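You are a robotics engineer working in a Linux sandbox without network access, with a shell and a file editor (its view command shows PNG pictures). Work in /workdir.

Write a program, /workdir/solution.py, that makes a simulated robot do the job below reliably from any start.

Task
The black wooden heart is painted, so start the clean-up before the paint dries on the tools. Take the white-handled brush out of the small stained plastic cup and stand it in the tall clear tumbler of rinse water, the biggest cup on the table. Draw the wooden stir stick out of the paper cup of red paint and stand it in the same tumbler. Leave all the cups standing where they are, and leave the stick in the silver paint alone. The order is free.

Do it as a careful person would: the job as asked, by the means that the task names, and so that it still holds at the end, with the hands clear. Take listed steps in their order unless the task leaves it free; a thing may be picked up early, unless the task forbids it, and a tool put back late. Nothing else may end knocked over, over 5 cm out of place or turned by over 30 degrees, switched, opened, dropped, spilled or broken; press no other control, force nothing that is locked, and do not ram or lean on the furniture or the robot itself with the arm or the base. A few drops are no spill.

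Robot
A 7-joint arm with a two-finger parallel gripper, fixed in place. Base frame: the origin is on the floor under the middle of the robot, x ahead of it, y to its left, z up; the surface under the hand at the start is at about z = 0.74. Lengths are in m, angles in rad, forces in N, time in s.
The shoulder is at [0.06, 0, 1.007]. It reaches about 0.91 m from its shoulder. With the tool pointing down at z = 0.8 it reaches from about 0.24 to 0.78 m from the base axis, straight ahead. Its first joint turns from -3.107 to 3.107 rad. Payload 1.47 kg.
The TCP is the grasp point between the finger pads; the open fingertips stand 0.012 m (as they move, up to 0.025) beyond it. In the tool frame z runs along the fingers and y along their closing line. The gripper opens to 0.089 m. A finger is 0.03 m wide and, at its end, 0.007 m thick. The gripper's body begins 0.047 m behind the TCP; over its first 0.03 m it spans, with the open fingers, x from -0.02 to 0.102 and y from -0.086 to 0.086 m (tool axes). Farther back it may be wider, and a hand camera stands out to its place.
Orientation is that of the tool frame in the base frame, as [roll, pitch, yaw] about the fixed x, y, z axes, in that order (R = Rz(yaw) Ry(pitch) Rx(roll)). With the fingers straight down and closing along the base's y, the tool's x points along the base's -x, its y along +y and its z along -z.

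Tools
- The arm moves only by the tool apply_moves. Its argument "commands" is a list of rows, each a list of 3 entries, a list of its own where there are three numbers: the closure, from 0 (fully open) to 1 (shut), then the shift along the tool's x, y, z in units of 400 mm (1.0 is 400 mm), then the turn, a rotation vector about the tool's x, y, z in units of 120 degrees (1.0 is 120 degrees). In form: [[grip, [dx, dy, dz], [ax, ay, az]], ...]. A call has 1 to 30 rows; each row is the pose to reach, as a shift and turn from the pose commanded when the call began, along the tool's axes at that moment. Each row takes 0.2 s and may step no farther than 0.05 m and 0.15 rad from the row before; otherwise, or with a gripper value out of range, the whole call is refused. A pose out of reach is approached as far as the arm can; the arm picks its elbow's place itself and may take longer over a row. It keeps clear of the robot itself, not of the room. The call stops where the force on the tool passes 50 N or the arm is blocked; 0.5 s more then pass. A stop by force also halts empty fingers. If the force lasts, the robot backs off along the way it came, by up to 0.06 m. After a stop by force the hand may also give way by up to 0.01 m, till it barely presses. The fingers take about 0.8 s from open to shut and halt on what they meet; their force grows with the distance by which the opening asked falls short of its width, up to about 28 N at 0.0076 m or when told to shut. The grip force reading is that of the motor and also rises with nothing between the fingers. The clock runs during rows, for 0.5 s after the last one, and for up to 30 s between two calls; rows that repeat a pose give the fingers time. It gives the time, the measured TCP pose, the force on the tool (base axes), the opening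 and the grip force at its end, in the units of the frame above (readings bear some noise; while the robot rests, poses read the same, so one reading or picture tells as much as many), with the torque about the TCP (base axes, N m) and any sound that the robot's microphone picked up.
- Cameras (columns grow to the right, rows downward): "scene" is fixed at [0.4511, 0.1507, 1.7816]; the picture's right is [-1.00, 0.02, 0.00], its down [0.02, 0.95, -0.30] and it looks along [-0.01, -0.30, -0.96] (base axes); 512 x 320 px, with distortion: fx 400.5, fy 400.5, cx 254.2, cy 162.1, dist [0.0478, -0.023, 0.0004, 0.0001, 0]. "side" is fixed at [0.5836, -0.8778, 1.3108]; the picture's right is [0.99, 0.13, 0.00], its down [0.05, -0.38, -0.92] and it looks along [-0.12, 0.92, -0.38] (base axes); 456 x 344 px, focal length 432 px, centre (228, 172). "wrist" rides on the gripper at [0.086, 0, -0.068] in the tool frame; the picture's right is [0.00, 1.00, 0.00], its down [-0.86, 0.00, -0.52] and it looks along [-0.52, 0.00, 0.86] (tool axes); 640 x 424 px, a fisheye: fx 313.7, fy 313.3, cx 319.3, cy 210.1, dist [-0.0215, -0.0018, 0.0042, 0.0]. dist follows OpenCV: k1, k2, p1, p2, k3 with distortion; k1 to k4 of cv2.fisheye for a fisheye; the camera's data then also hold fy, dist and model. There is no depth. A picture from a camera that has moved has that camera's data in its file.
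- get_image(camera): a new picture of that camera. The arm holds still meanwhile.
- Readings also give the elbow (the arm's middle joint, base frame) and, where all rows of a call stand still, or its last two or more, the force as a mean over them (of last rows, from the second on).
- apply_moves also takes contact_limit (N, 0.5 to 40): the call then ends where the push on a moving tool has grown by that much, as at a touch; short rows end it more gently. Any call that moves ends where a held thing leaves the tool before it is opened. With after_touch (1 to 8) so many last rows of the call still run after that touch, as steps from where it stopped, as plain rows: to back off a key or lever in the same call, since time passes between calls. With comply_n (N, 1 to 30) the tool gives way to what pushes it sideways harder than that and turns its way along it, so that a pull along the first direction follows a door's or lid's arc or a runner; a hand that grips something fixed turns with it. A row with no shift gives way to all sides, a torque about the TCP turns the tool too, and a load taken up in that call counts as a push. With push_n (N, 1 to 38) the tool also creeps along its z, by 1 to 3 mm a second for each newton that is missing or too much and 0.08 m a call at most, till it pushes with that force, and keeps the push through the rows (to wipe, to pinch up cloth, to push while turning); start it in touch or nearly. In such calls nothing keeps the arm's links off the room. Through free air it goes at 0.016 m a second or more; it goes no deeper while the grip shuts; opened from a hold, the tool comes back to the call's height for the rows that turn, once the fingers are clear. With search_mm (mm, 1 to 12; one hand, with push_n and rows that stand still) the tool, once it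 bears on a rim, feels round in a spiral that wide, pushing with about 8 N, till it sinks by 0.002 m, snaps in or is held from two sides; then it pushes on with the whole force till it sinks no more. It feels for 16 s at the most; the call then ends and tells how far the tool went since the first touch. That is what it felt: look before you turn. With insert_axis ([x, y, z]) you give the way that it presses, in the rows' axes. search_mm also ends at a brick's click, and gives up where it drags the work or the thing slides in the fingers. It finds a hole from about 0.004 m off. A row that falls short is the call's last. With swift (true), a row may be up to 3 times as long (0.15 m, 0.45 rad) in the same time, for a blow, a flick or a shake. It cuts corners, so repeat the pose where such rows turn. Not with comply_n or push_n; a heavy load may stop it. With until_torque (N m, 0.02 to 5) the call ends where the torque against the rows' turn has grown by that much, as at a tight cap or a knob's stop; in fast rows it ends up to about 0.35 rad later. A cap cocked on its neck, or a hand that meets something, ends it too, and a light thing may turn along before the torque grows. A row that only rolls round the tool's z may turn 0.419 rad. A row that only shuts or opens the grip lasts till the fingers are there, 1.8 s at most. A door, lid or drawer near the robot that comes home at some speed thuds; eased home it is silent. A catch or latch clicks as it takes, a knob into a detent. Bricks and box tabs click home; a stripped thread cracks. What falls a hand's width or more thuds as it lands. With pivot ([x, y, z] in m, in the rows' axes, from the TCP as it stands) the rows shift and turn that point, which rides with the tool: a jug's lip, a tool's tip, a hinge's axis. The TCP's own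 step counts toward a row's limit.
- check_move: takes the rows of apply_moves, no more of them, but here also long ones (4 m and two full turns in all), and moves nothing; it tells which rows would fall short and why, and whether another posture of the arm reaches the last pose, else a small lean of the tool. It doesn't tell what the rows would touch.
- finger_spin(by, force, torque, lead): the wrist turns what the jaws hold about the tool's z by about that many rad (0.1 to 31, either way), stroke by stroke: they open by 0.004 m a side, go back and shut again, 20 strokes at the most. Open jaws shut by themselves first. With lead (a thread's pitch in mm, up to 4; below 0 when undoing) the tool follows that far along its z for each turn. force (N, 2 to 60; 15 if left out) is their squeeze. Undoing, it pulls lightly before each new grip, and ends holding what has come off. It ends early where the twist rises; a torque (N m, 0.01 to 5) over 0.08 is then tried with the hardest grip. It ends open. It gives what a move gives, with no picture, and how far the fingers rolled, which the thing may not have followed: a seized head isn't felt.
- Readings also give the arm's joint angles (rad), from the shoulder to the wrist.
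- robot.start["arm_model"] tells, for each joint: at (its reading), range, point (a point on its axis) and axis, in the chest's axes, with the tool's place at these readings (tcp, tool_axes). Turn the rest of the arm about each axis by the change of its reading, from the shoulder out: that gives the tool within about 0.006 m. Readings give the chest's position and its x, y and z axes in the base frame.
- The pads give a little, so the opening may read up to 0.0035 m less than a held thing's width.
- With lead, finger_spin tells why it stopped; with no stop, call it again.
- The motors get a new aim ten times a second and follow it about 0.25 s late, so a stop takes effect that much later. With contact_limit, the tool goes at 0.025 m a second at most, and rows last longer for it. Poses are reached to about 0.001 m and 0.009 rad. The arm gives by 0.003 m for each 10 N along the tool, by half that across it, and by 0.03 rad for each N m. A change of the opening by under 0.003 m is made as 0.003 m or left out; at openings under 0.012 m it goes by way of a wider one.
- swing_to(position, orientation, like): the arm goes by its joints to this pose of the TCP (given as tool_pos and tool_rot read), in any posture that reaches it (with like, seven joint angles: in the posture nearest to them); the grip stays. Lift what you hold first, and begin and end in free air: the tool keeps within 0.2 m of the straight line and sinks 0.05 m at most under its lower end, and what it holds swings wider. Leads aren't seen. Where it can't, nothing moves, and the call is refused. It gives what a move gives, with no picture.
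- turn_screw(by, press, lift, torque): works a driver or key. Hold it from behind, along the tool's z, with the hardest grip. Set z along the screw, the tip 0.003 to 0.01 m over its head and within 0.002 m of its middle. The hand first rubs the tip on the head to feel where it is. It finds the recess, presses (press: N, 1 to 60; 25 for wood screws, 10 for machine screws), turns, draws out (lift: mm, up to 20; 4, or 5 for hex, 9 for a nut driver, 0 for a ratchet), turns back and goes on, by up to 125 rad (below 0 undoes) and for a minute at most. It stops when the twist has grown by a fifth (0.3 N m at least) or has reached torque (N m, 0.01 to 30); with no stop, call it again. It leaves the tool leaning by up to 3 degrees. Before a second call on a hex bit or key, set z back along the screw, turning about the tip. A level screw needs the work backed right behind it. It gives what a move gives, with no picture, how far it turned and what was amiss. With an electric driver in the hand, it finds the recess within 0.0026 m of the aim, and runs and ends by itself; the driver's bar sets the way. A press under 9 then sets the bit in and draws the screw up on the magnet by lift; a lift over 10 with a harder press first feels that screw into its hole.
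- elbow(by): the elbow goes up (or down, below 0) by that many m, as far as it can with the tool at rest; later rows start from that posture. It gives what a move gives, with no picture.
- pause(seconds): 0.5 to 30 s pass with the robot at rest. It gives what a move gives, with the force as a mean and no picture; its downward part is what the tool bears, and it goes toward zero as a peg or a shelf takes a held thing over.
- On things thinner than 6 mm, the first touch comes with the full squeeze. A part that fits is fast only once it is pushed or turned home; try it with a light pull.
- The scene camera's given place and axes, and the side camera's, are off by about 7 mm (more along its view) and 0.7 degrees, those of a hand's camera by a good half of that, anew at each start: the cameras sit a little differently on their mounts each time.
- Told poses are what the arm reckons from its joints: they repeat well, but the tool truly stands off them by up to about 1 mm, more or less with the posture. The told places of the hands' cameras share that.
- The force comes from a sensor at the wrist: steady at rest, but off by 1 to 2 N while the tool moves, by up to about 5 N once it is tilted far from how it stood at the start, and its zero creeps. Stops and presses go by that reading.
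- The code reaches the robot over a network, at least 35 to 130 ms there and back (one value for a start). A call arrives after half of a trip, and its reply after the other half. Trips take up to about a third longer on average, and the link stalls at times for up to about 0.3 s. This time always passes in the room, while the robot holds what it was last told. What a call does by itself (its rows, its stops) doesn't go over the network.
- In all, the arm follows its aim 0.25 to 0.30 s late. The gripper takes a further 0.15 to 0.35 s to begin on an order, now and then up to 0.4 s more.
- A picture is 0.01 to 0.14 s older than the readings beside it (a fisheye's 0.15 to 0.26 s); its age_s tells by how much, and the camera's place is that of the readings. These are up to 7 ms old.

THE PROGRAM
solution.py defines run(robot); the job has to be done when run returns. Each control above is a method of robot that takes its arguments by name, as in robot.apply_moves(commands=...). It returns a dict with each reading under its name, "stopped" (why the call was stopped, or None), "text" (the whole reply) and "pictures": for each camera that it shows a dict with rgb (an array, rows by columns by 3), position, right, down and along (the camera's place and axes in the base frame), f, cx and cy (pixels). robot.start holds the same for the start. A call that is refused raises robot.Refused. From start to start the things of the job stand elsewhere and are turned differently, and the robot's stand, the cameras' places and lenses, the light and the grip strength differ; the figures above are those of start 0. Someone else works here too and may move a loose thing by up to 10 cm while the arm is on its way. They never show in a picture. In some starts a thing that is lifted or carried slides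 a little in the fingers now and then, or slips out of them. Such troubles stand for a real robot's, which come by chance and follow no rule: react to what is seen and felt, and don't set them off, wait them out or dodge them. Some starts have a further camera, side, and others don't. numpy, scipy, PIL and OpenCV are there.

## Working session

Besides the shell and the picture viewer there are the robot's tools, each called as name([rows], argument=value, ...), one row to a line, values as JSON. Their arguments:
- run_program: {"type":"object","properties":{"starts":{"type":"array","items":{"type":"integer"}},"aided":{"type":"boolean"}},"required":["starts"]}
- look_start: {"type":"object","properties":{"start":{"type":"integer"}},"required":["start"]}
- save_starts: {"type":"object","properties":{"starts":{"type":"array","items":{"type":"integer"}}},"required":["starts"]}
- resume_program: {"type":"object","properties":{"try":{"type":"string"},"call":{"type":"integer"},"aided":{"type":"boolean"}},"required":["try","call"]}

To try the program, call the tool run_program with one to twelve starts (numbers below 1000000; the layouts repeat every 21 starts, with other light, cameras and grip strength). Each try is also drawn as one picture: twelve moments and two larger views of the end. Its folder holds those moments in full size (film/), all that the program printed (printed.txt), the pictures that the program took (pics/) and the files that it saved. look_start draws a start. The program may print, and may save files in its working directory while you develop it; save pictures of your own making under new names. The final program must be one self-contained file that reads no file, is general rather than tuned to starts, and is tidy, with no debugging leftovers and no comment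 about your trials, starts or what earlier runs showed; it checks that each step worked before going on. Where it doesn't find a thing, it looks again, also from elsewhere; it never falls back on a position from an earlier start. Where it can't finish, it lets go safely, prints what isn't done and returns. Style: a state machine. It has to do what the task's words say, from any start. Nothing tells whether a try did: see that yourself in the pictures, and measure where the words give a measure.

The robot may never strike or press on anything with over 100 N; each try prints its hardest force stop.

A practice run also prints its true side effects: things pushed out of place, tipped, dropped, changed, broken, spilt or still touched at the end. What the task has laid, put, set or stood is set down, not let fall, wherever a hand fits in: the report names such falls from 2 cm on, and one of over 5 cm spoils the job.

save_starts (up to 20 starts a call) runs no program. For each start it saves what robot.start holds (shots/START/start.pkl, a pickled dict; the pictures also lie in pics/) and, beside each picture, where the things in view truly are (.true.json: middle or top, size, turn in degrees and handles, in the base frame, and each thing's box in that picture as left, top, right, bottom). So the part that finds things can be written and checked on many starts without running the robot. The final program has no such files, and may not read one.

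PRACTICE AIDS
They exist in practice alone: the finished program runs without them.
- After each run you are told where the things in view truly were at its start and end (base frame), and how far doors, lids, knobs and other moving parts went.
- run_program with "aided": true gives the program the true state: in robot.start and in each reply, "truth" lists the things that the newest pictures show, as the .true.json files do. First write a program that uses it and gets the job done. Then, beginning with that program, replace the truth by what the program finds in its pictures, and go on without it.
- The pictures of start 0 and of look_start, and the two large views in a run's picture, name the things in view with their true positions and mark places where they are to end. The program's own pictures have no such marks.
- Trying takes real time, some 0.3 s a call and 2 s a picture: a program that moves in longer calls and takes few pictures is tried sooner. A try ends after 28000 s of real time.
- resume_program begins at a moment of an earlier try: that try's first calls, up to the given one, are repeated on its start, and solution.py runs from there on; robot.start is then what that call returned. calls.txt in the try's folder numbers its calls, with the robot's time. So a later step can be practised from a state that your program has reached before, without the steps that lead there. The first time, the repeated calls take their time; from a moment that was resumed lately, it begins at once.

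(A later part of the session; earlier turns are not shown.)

View /workdir/v/a.png

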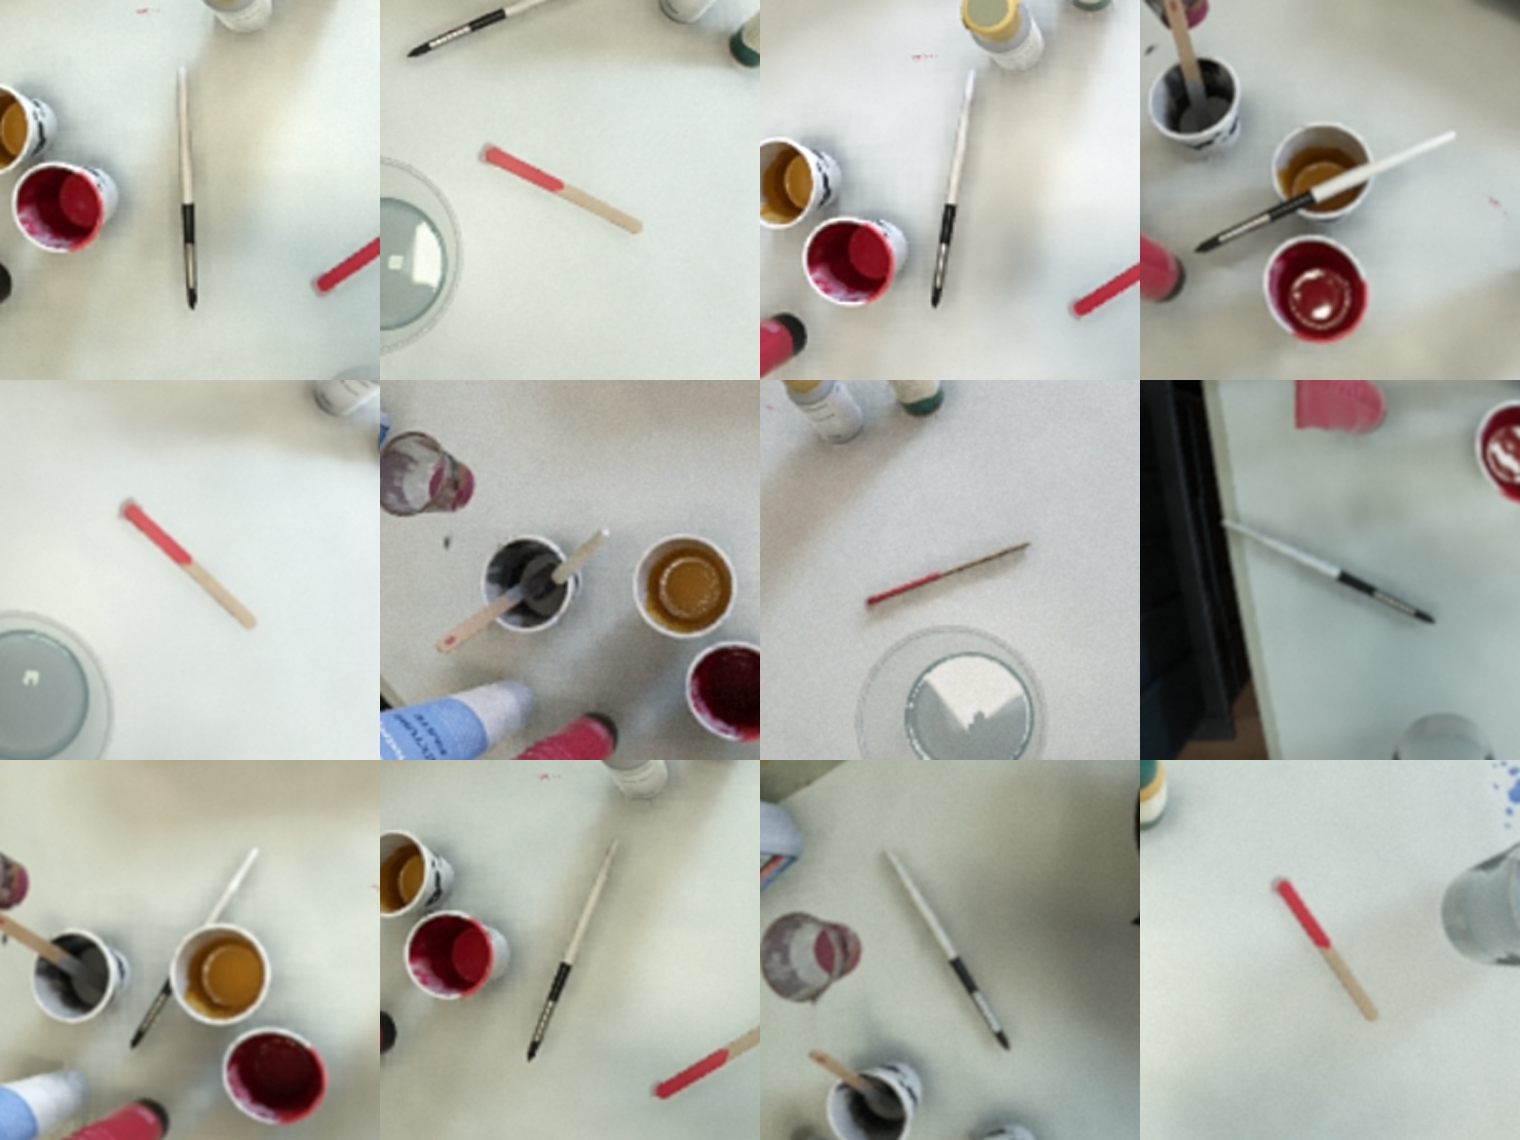

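```bash
cd /workdir && wc -l src/*.py dev/*.py && cat src/10_geom.py src/20_arm.py
```

```text
   88 src/10_geom.py
   71 src/20_arm.py
  138 src/30_view.py
  236 src/40_find.py
  145 src/50_plan.py
  290 src/60_job.py
   11 dev/a.py
   10 dev/b.py
   35 dev/base.py
    5 dev/build.py
    5 dev/c.py
   29 dev/collect.py
   31 dev/common.py
   19 dev/d.py
   21 dev/drop_collect.py
   17 dev/e.py
   27 dev/f.py
   19 dev/g.py
    9 dev/h.py
   69 dev/shim.py
 1275 total
from collections import Counter
from dataclasses import dataclass, replace
from enum import Enum, auto
from functools import cached_property
from itertools import islice

import cv2
import numpy as np
from scipy import ndimage, optimize
from scipy.spatial.transform import Rotation

TABLE = 0.74
UP = np.array([0.0, 0.0, 1.0])
OPEN_WIDTH = 0.089
CAMERA_IN_TOOL = np.array([0.086, 0.0, -0.068])


def unit(v):
    v = np.asarray(v, float)
    return v / np.maximum(np.linalg.norm(v, axis=-1, keepdims=True), 1e-12)


def turn(axis, angle):
    return Rotation.from_rotvec(np.asarray(axis, float) * angle).as_matrix()


def frame(z, x_hint):
    """Rotation matrix with the given z axis and its x axis as near to x_hint as can be."""
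    z = unit(z)
    x = unit(x_hint - z * np.dot(x_hint, z))
    return np.column_stack([x, np.cross(z, x), z])


def heading(angle):
    return np.stack([np.cos(angle), np.sin(angle), np.zeros_like(angle)], -1)


def angle_between(rot_a, rot_b):
    return np.arccos(np.clip((np.sum(rot_a * rot_b) - 1) / 2, -1, 1))


class Kinematics:
    """The arm's chain, built from the model that the robot gives of itself."""

    def __init__(self, start):
        model = start["arm_model"]
        chest, axes = np.array(start["chest position"]), np.array(start["chest axes"]).T
        self.at = np.array(model["at"])
        self.low, self.high = np.array(model["range"]).T
        self.low[3] = 0.52  # a bent elbow keeps some reach in hand
        self.points = np.array(model["point"]) @ axes.T + chest
        self.axes = unit(np.array(model["axis"]) @ axes.T)
        self.tcp = axes @ model["tcp"] + chest
        self.tool = Rotation.from_matrix(axes @ np.array(model["tool_axes"]).T).as_matrix()

    def forward(self, q):
        """TCP position and rotation, and each joint's point and axis."""
        steps = Rotation.from_rotvec(self.axes * (q - self.at)[:, None]).as_matrix()
        rot, shift, points, axes = np.eye(3), np.zeros(3), [], []
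        for point, axis, step in zip(self.points, self.axes, steps):
            points.append(rot @ point + shift)
            axes.append(rot @ axis)
            rot = rot @ step
            shift = points[-1] - rot @ point
        return rot @ self.tcp + shift, rot @ self.tool, np.array(points), np.array(axes)

    def solve(self, pos, rot, q, margin=0.08):
        """Joint angles for a pose, reached from q with the elbow drawn upward; None if out of reach."""
        q = np.array(q, float)
        for _ in range(40):
            p, r, points, axes = self.forward(q)
            error = np.r_[pos - p, 0.3 * Rotation.from_matrix(rot @ r.T).as_rotvec()]
            if np.linalg.norm(error) < 5e-4:
                return q
            jacobian = np.vstack([np.cross(axes, p - points).T, 0.3 * axes.T])
            inverse = jacobian.T @ np.linalg.inv(jacobian @ jacobian.T + 2e-4 * np.eye(6))
            pull = np.array([0, 0, -2 * min(np.linalg.norm(error), 0.1) * q[2], 0, 0, 0, 0])
            step = inverse @ error + pull - inverse @ (jacobian @ pull)
            q = np.clip(q + step / max(1, np.abs(step).max() / 0.4), self.low + margin, self.high - margin)
        return None

    def posture(self, pos, rot):
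        """An upright posture for a pose, well inside the joints' ranges; None if there is none."""
        wrist = pos - 0.25 * rot[:, 2]
        q = np.array([np.arctan2(wrist[1], wrist[0] - self.points[0][0]), 0, 0, 1.8, 0, 1.2, 0])
        twist = self.forward(q)[1].T @ rot
        q[6] = np.clip(np.arctan2(twist[1, 0] - twist[0, 1], twist[0, 0] + twist[1, 1]), -2.7, 2.7)
        return self.solve(pos, rot, q, margin=0.2)
class Arm:
    """Moves of the tool in the base frame, each checked against the readings."""

    def __init__(self, robot):
        self.robot = robot
        self.reading = robot.start
        self.kin = Kinematics(robot.start)
        self.closure = 1 - self.width / OPEN_WIDTH

    pos = property(lambda self: np.array(self.reading["tool_pos"], float))
    rot = property(lambda self: Rotation.from_euler("xyz", self.reading["tool_rot"]).as_matrix())
    joints = property(lambda self: np.array(self.reading["joint angles"], float))
    width = property(lambda self: self.reading["grip_width"])

    def row(self, pos, rot):
        shift = self.rot.T @ (pos - self.pos) / 0.4
        spin = Rotation.from_matrix(self.rot.T @ rot).as_rotvec() / np.radians(120)
        return [float(np.clip(self.closure, 0, 1)), shift.tolist(), spin.tolist()]

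    def is_at(self, pos, rot):
        return np.linalg.norm(self.pos - pos) < 0.005 and angle_between(self.rot, rot) < 0.04

    def move(self, poses, step=0.04, **options):
        """Go through the poses in straight lines; True if the last one is reached."""
        path = between((self.pos, self.rot), poses, step, 0.12)
        for first in range(0, len(path), 30):
            part = path[first:first + 30]
            self.reading = self.robot.apply_moves(commands=[self.row(*pose) for pose in part], **options)
            if self.reading["stopped"] or not self.is_at(*part[-1]):
                return False
        return True

    def can_move(self, poses):
        reply = self.robot.check_move(commands=[self.row(*pose) for pose in poses])
        return "would fall short" not in reply

    def swing(self, pos, rot, like):
        """Go by the joints through free air, into the posture nearest to the given one."""
        try:
            self.reading = self.robot.swing_to(position=pos.tolist(), like=like.tolist(),
                                               orientation=Rotation.from_matrix(rot).as_euler("xyz").tolist())
        except self.robot.Refused:
            return False
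        return self.is_at(pos, rot)

    def travel(self, pos, rot):
        """Swing to a pose in an upright posture, by way of one halfway if need be; True if it is reached."""
        like = self.kin.posture(pos, rot)
        if like is None:
            return False
        if self.swing(pos, rot, like):
            return True
        halfway = (self.joints + like) / 2
        via, via_rot, _, _ = self.kin.forward(halfway)
        via[2] = max(via[2], pos[2], self.pos[2])
        return np.abs(like - halfway).max() > 0.7 and self.swing(via, via_rot, halfway) and self.swing(pos, rot, like)

    def set_opening(self, width):
        self.closure = 1 - width / OPEN_WIDTH
        self.reading = self.robot.apply_moves(commands=[self.row(self.pos, self.rot)] * 2)


def between(start, poses, step, turn_step):
    """The way from start through the poses, cut into short steps."""
    path, (p0, r0) = [], start
    for p1, r1 in poses:
        spin = Rotation.from_matrix(r0.T @ r1).as_rotvec()
        n = int(max(1, np.ceil(np.linalg.norm(p1 - p0) / step), np.ceil(np.linalg.norm(spin) / turn_step)))
        path += [(p0 + (p1 - p0) * k / n, r0 @ turn(spin, k / n)) for k in range(1, n + 1)]
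        p0, r0 = p1, r1
    return path
```

```bash
cd /workdir && cat src/30_view.py src/40_find.py
```

```text
def fingertip_reach(opening):
    """How far the fingertips stand beyond the TCP; they swing on links as the gripper shuts."""
    return np.sqrt(0.055 ** 2 - (opening / 2 - 0.009) ** 2) - 0.030


def hand_boxes(opening):
    """The hand, wrist and camera as boxes in the tool frame, each (x from, to, y from, to, z from, to)."""
    gap, tip = opening / 2, fingertip_reach(opening)
    side = [(-0.015, 0.015, gap, gap + 0.007, tip - 0.012, tip),
            (-0.016, 0.016, gap, gap + 0.012, tip - 0.040, tip - 0.012),
            (-0.018, 0.018, gap, gap + 0.024, tip - 0.055, tip - 0.040),
            (-0.019, 0.019, gap, gap + 0.036, tip - 0.070, tip - 0.052),
            (-0.020, 0.020, 0.0, 0.062 + 0.55 * gap, -0.100, -0.047)]
    mirrored = [(x0, x1, -y1, -y0, z0, z1) for x0, x1, y0, y1, z0, z1 in side]
    return side + mirrored + [(-0.030, 0.030, -0.055, 0.055, -0.100, -0.062),
                              (-0.040, 0.040, -0.055, 0.055, -0.250, -0.100),
                              (-0.065, -0.040, -0.030, 0.030, -0.145, -0.100),
                              (-0.075, 0.075, -0.075, 0.075, -0.300, -0.200),
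                              (0.065, 0.110, -0.020, 0.020, -0.095, -0.047)]


def box_points(boxes, spacing):
    """Points on the faces of the boxes."""
    points = []
    for box in boxes:
        ticks = [np.linspace(a, b, 2 + int((b - a) / spacing)) for a, b in zip(box[::2], box[1::2])]
        grid = np.stack(np.meshgrid(*ticks, indexing="ij"), -1)
        inside = np.zeros(grid.shape[:3], bool)
        inside[1:-1, 1:-1, 1:-1] = True
        points.append(grid[~inside])
    return np.vstack(points)


def ramp(value, low, high):
    return np.clip((value - low) / (high - low), 0, 1)


def disc(diameter):
    return cv2.getStructuringElement(cv2.MORPH_ELLIPSE, (diameter, diameter))


class View:
    """One picture of the wrist camera: its geometry, and maps of what the pixels look like."""

    def __init__(self, picture, pos, rot, opening, mount_shift=np.zeros(3)):
        self.picture, self.pos, self.rot, self.opening = picture, pos, rot, opening
        self.eye = np.array(picture["position"]) + rot @ mount_shift
        self.axes = np.array([picture["right"], picture["down"], picture["along"]], float)
        self.shape = picture["rgb"].shape[:2]

    def project(self, points):
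        """Pixel columns and rows of points in the base frame."""
        camera = self.picture
        local = ((points - self.eye) @ self.axes.T).astype(np.float32)
        radius = np.hypot(local[..., 0], local[..., 1]) + 1e-9
        angle = np.arctan2(radius, local[..., 2])
        square = np.minimum(angle * angle, 2)
        k1, k2, k3, k4 = (float(k) for k in camera["dist"])
        scale = angle * (1 + square * (k1 + square * (k2 + square * (k3 + square * k4)))) / radius
        return (float(camera["cx"]) + float(camera["f"]) * scale * local[..., 0],
                float(camera["cy"]) + float(camera["fy"]) * scale * local[..., 1])

    def sample(self, image, points):
        """Values of a map at points in the base frame; zero outside the picture."""
        cols, rows = self.project(points)
        pad = -cols.size % 1024
        maps = [np.pad(a.ravel(), (0, pad)).reshape(-1, 1024) for a in (cols, rows)]
        values = cv2.remap(image, *maps, cv2.INTER_LINEAR)
        return values.reshape(-1, *image.shape[2:])[:cols.size].reshape(cols.shape + image.shape[2:])

    @cached_property
    def seen(self):
        """1 where the picture shows the room, 0 on the hand and outside the lens's circle."""
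        mask = np.zeros(self.shape, np.uint8)
        cv2.circle(mask, (int(self.picture["cx"]), int(self.picture["cy"])), int(1.02 * self.picture["f"]), 1, -1)
        mask[int(0.92 * self.shape[0]):] = 0
        for box in hand_boxes(self.opening)[:11]:
            corners = np.column_stack(self.project(self.pos + box_points([box], 1) @ self.rot.T))
            cv2.fillConvexPoly(mask, cv2.convexHull(np.round(corners).astype(np.int32)), 0)
        return cv2.erode(mask, disc(7)).astype(np.float32)

    @cached_property
    def colours(self):
        """Logarithms of brightness, red over green and green over blue, all zero for the table's paper."""
        rgb = cv2.GaussianBlur(self.picture["rgb"].astype(np.float32), (0, 0), 0.7) + 6
        pixels = rgb[self.seen > 0][::5]
        level = pixels.mean(1)
        paper = np.median(pixels[level > 0.8 * np.percentile(level, 95)], axis=0)
        red, green, blue = np.log(rgb / paper).transpose(2, 0, 1)
        return np.log((rgb / paper).mean(2)), red - green, green - blue

    @cached_property
    def bare(self):
        """1 on wide, even, pale stretches of the picture: the bare table."""
        light, warm, yellow = self.colours
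        slope = np.hypot(*np.gradient(cv2.GaussianBlur(light, (0, 0), 1.1)))
        even = (slope < 0.013) & (light > -0.9) & (np.hypot(warm, yellow) < 0.3) & (self.seen > 0)
        labels = ndimage.label(cv2.morphologyEx(even.astype(np.uint8), cv2.MORPH_OPEN, disc(7)))[0]
        return ((np.bincount(labels.ravel()) > 5000)[labels] & (labels > 0)).astype(np.float32)

    @cached_property
    def stick_maps(self):
        """Channels: how much a pixel looks like bare wood, 1, how much like red paint, and seen."""
        _, warm, yellow = self.colours
        wood = 1.5 * np.clip(np.minimum(warm, yellow), 0, 0.3) * (1 - ramp(np.maximum(warm, yellow), 0.5, 0.75))
        return np.dstack([wood, np.ones_like(wood), ramp(warm - np.maximum(yellow, 0), 0.15, 0.5), self.seen])

    @cached_property
    def brush_maps(self):
        """Channels: brightness, how much a pixel looks like the white handle, like the black neck, and seen."""
        light, warm, yellow = self.colours
        grey = 1 - ramp(np.hypot(warm, yellow), 0.2, 0.4)
        return np.dstack([np.maximum(light, -0.6), grey * ramp(light, -0.6, -0.25),
                          grey * ramp(-light, 0.35, 0.8), self.seen])


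def find_mount_shift(views):
    """How far the camera sits from its told place, from where the open fingertips appear; None if unseen."""
    view = views[0]
    darkness = 1 - ramp(np.exp(np.max([v.colours[0] for v in views], 0)), 0.3, 0.6)
    corners = np.array([[0.0145, side * (view.opening / 2 + 0.0035), 0.012] for side in (-1, 1)])
    corners = view.pos + corners @ view.rot.T
    found = []
    for col, row in np.column_stack(view.project(corners)).astype(int):
        window = darkness[row - 35:row + 40, col - 40:col + 40]
        labels = ndimage.label(ndimage.binary_opening(window > 0.5, np.ones((3, 5))))[0]
        finger = labels == np.bincount(labels[-1], minlength=2)[1:].argmax() + 1
        top = finger.any(1).argmax()
        if top < 3 or not 6 <= finger[top + 2].sum() <= 28:
            return None
        tip = (window * ndimage.binary_dilation(finger, iterations=2))[top - 3:top + 4]
        middle = ndimage.center_of_mass(tip)[1]
        edge = top + 3.5 - tip[:, int(middle) - 2:int(middle) + 4].sum(0).mean()
        found.append((col - 40 + middle, row - 35 + edge))
    fit = optimize.least_squares(
        lambda shift: (np.column_stack(view.project(corners - view.rot @ shift)) - found).ravel(),
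        np.full(3, 1e-3), diff_step=0.1, x_scale=1e-3)
    return fit.x if np.linalg.norm(fit.x) < 0.016 and np.abs(fit.fun).max() < 4 else None
@dataclass(frozen=True)
class Kind:
    """A tool: a pale shaft from its top on, then a mark (paint or neck), measured from the top."""
    name: str
    length: float
    width: float
    shaft: float
    mark: tuple
    maps: str
    flat: bool


STICK = Kind("stir stick", 0.114, 0.010, 0.059, (0.064, 0.090), "stick_maps", True)
BRUSH = Kind("brush", 0.160, 0.008, 0.091, (0.095, 0.114), "brush_maps", False)
RIM_RADIUS, RIM_HEIGHT, BOTTOM_RADIUS, BOTTOM_HEIGHT = 0.043, 0.110, 0.033, 0.004
WATER_RADIUS, WATER_HEIGHTS = 0.038, (0.026, 0.036, 0.046)
TALLEST = 0.19
WORKSPACE = (0.1, 1.0, -0.85, 0.85)


@dataclass
class Rod:
    """Where a tool is: its top end and the direction from its foot to its top."""
    kind: Kind
    top: np.ndarray
    axis: np.ndarray
    score: float = 0.0

    def point(self, from_top):
        return self.top - np.multiply.outer(from_top, self.axis)

    foot = property(lambda self: self.point(self.kind.length))
    middle = property(lambda self: self.point(self.kind.length / 2))

    def line(self):
        return self.point(np.linspace(0, self.kind.length, 25))

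    def transformed(self, pos, rot=np.eye(3)):
        return Rod(self.kind, pos + rot @ self.top, rot @ self.axis, self.score)

    def stands_in(self, tumbler):
        offset = self.foot - tumbler
        return np.hypot(*offset[:2]) < RIM_RADIUS + 0.005 and offset[2] < 0.03 and self.axis[2] > 0.6


def soft(value, scale):
    value = np.maximum(value, 0)
    return value / (value + scale)


def rod_evidence(kind, view, tops, axes):
    """For many guesses of a tool: how well its shaft, mark and end show in a view, and how much is in view."""
    along = np.r_[np.linspace(0.003, kind.shaft - 0.003, 12), np.linspace(*kind.mark, 4), -0.003, -0.007]
    across = np.array([-0.75, -0.25, 0, 0.25, 0.75]) * kind.width
    spine = tops[:, None] - along[:, None] * axes[:, None]
    sideways = unit(np.cross(axes, tops - view.eye))
    values = view.sample(getattr(view, kind.maps), spine[:, :, None] + across[:, None] * sideways[:, None, None])
    level, looks, mark, seen = np.moveaxis(values, -1, 0)
    seen = seen.min(2)
    inner = level[..., 1:4].mean(2)
    ridge = np.sqrt(soft(inner - level[..., 0], 0.08) * soft(inner - level[..., 4], 0.08)) * looks[..., 2] * seen
    shaft = ridge[:, :12].sum(1) / np.maximum(seen[:, :12].sum(1), 6)
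    marked = (mark[:, 12:16, 1:4].mean(2) * seen[:, 12:16]).mean(1)
    return shaft, marked, ridge[:, 16:].mean(1), seen[:, :12].mean(1)


def rod_score(kind, views, tops, axes):
    """Agreement of the views with each guess, from 0 to about 0.8; it takes two views to score fully."""
    shaft, marked, beyond, seen = np.stack([rod_evidence(kind, v, tops, axes) for v in views], 1)
    weight = seen / np.maximum(seen.sum(0), 1.9)
    shaft, marked, beyond = ((part * weight).sum(0) for part in (shaft, marked, beyond))
    sunk = np.maximum(TABLE - 0.008 - np.minimum(tops[:, 2], tops[:, 2] - kind.length * axes[:, 2]), 0)
    return (shaft - 0.25 * beyond) * (0.25 + 0.75 * marked) - 20 * sunk


def refine_rod(rod, views, spread=0.003, rounds=7):
    """Improve a guess by a random search that narrows round by round."""
    random = np.random.default_rng(0)
    half = rod.kind.shaft / 2
    middle, axis = rod.point(half), rod.axis
    for _ in range(rounds):
        middles = middle + spread * random.normal(size=(160, 3))
        axes = unit(axis + 0.7 * spread / half * random.normal(size=(160, 3)))
        middles[0], axes[0] = middle, axis
        scores = rod_score(rod.kind, views, middles + half * axes, axes)
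        best = np.argsort(-scores)[:6]
        middle, axis, spread = middles[best].mean(0), unit(axes[best].mean(0)), 0.72 * spread
    return Rod(rod.kind, middle + half * axis, axis, scores[best].mean())


def lattice(area, step, heights):
    """Points over an area (x from, to, y from, to), indexed by x, y and height."""
    ticks = np.arange(area[0], area[1], step), np.arange(area[2], area[3], step), np.atleast_1d(heights)
    return np.stack(np.meshgrid(*ticks, indexing="ij"), -1).astype(np.float32)


def around(point, reach):
    return point[0] - reach, point[0] + reach, point[1] - reach, point[1] + reach


def find_rods(kind, views, area):
    """Likely places of a tool in an area, best first: lines in space on which the views' ridges meet."""
    step = 0.0035
    points = lattice(area, step, np.arange(TABLE, TABLE + TALLEST, step))
    votes = count = 0
    for view in views:
        level, looks, _, seen = np.moveaxis(getattr(view, kind.maps), -1, 0)
        ridge = soft(cv2.morphologyEx(np.ascontiguousarray(level), cv2.MORPH_TOPHAT, disc(19)) - 0.03, 0.05) * looks
        values = view.sample(np.dstack([cv2.dilate(ridge, disc(3)) * seen, seen]), points)
        votes, count = votes + values[..., 0], count + values[..., 1]
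    volume = votes / np.maximum(count, 2.3)
    smooth = ndimage.uniform_filter(volume, 2)
    seeds = np.argwhere((smooth == ndimage.maximum_filter(smooth, 5)) & (smooth > 0.15))
    seeds = seeds[np.argsort(-smooth[tuple(seeds.T)])[:300]]
    if not len(seeds):
        return []
    rise = np.linspace(0, 1, 420)
    directions = heading(2.39996 * np.arange(420)) * np.sqrt(1 - rise ** 2)[:, None] + np.outer(rise, UP)
    offsets = np.linspace(-0.4, 0.4, 11)[:, None] * kind.shaft / step * directions[:, None]
    lines = ndimage.map_coordinates(volume, np.moveaxis(seeds[:, None, None] + offsets, -1, 0), order=1).mean(2)
    axes = directions[np.argsort(-lines, axis=1)[:, :2]]
    axes = np.concatenate([axes, -axes], 1)[:, :, None]
    tops = points[tuple(seeds.T)][:, None, None] + np.linspace(0.1, 0.9, 9)[:, None] * kind.shaft * axes
    tops, axes = tops.reshape(-1, 3), np.broadcast_to(axes, tops.shape).reshape(-1, 3)
    upright = axes[:, 2] > -0.5
    tops, axes = tops[upright], axes[upright]
    guesses = []
    for k in np.argsort(-rod_score(kind, views, tops, axes))[:200]:
        if len(guesses) < 8 and all(np.linalg.norm(tops[k] - g.top) > 0.015 for g in guesses):
            guesses.append(Rod(kind, tops[k], axes[k]))
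    return sorted((refine_rod(g, views) for g in guesses), key=lambda rod: -rod.score)


def find_rod(kind, views, area, guess=None):
    """The tool in an area, or None; a look-alike without the tool's mark doesn't count."""
    rods = find_rods(kind, views, area) + ([refine_rod(guess, views)] if guess else [])
    for rod in sorted(rods, key=lambda rod: -rod.score):
        marks = [rod_evidence(kind, view, rod.top[None], rod.axis[None])[1][0] for view in views]
        if rod.score > 0.4 and max(marks) > 0.5:
            return rod
    return None


def find_shift(rod, view):
    """The level shift of a tool that fits one picture best, and how well it fits."""
    shifts = lattice(around((0, 0), 0.024), 0.001, 0).reshape(-1, 3)
    scores = 1.9 * rod_score(rod.kind, [view], rod.top + shifts, np.tile(rod.axis, (len(shifts), 1)))
    best = np.argmax(scores - 3 * np.linalg.norm(shifts, axis=1))
    return shifts[best], scores[best]


def circle_votes(view, area, step, height, radius, water):
    """For each centre in an area: how much of a level circle round it lies on an edge, and is in view.

    The edge of the water is darker inside and has grey within it; the rim's may be of either kind.
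    """
    maps = np.dstack([*view.colours, view.seen])
    light, warm, yellow, seen = np.moveaxis(view.sample(maps, lattice(area, step, TABLE + height)[:, :, 0]), -1, 0)
    seen = cv2.erode(np.ascontiguousarray(seen), disc(3))
    dx, dy = np.gradient(ndimage.gaussian_filter(light, 0.0008 / step), step)
    size = int(radius / step) + 5
    x, y = np.mgrid[-size:size + 1, -size:size + 1] * step
    distance, angle = np.hypot(x, y), np.arctan2(y, x)
    ring = np.exp(-0.5 * ((distance - radius) / (0.0008 + 0.3 * step)) ** 2)
    ring /= ring.sum()

    def total(image, kernel):
        return cv2.filter2D((image * seen).astype(np.float32), -1, kernel, borderType=cv2.BORDER_CONSTANT)

    if water:
        strength = np.sqrt(dx * dx + dy * dy + 12 ** 2)
        votes = total(dx / strength, ring * np.cos(angle)) + total(dy / strength, ring * np.sin(angle))
        grey = (np.hypot(warm, yellow) < 0.25) & (light > -1.1)
        inside = (distance < radius) / np.sum(distance < radius)
        votes *= ramp(total(grey, inside) / (total(1, inside) + 1e-3), 0.5, 0.75)
    else:
        strength = dx * dx + dy * dy + 7 ** 2
        votes = (total((dx * dx - dy * dy) / strength, ring * np.cos(2 * angle))
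                 + total(2 * dx * dy / strength, ring * np.sin(2 * angle)))
    return np.array([votes, total(1, ring)])


def find_tumblers(views, area, step):
    """Likely places of the tumbler's foot, by its rim and its water, best first, with scores up to about 0.8."""
    def agreement(*circle):
        votes, count = sum(circle_votes(view, area, step, *circle) for view in views)
        return np.maximum(votes, 0) / np.maximum(count, 0.55 * min(len(views), 3))

    water = np.max([agreement(height, WATER_RADIUS, True) for height in WATER_HEIGHTS], 0)
    score = np.sqrt(agreement(RIM_HEIGHT, RIM_RADIUS, False) * water)
    peaks = np.argwhere(score == ndimage.maximum_filter(score, int(0.08 / step)))
    peaks = peaks[np.argsort(-score[tuple(peaks.T)])[:3]]
    return [(np.array([area[0] + i * step, area[2] + j * step, TABLE]), float(score[i, j])) for i, j in peaks]


def rim_offset(view, tumbler):
    """How far from the tumbler's known place its rim shows best in a close picture."""
    area = around(tumbler, 0.1)
    votes, count = circle_votes(view, area, 0.001, RIM_HEIGHT, RIM_RADIUS, False)
    distance = np.linalg.norm(lattice(area, 0.001, TABLE)[:, :, 0] - tumbler, axis=-1)
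    score = votes / np.maximum(count, 0.4)
    return score[distance < 0.007].max(), score[distance > 0.012].max(), distance.flat[score.argmax()]


class Clutter:
    """How likely each place round a point is taken by something, or lies under something.

    A place is free if any picture shows the bare table through it, and likely free if its colour differs
    from picture to picture.
    """
    STEP = 0.006

    def __init__(self, views, centre):
        self.cells = lattice(around(centre, 0.3), self.STEP, np.arange(TABLE + 0.008, TABLE + TALLEST, self.STEP))
        hidden = sum(view.sample(view.bare, self.cells) for view in views) < 0.99
        values = np.array([view.sample(np.dstack([*view.colours, view.seen]), self.cells[hidden]) for view in views])
        colours, seen = values[..., :3] * (0.6, 1, 1), values[..., 3:]
        weights = seen / (seen.sum(0) + 1e-3)
        spread = (np.abs(colours - (colours * weights).sum(0)) * weights).sum(0).max(1)
        self.risk = np.zeros(hidden.shape)
        self.risk[hidden] = 1 - 0.92 * ramp(spread, 0.08, 0.22)
        self.risk = np.maximum.accumulate(self.risk[:, :, ::-1], axis=2)[:, :, ::-1]

    def near(self, points, radius):
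        return np.any([np.linalg.norm(self.cells[:, :, 0, :2] - p[:2], axis=-1) < radius for p in points], axis=0)

    def clear(self, points, radius, above):
        self.risk[self.near(points, radius)] *= self.cells[0, 0, :, 2] < above

    def fill(self, points, radius, below):
        self.risk[self.near(points, radius)] = self.cells[0, 0, :, 2] < below

    def crowding(self, points):
        """The risk of each row of points, summed."""
        cells = np.moveaxis((points - self.cells[0, 0, 0]) / self.STEP, -1, 0)
        return ndimage.map_coordinates(ndimage.gaussian_filter(self.risk, 1), cells, order=1).sum(-1)
```

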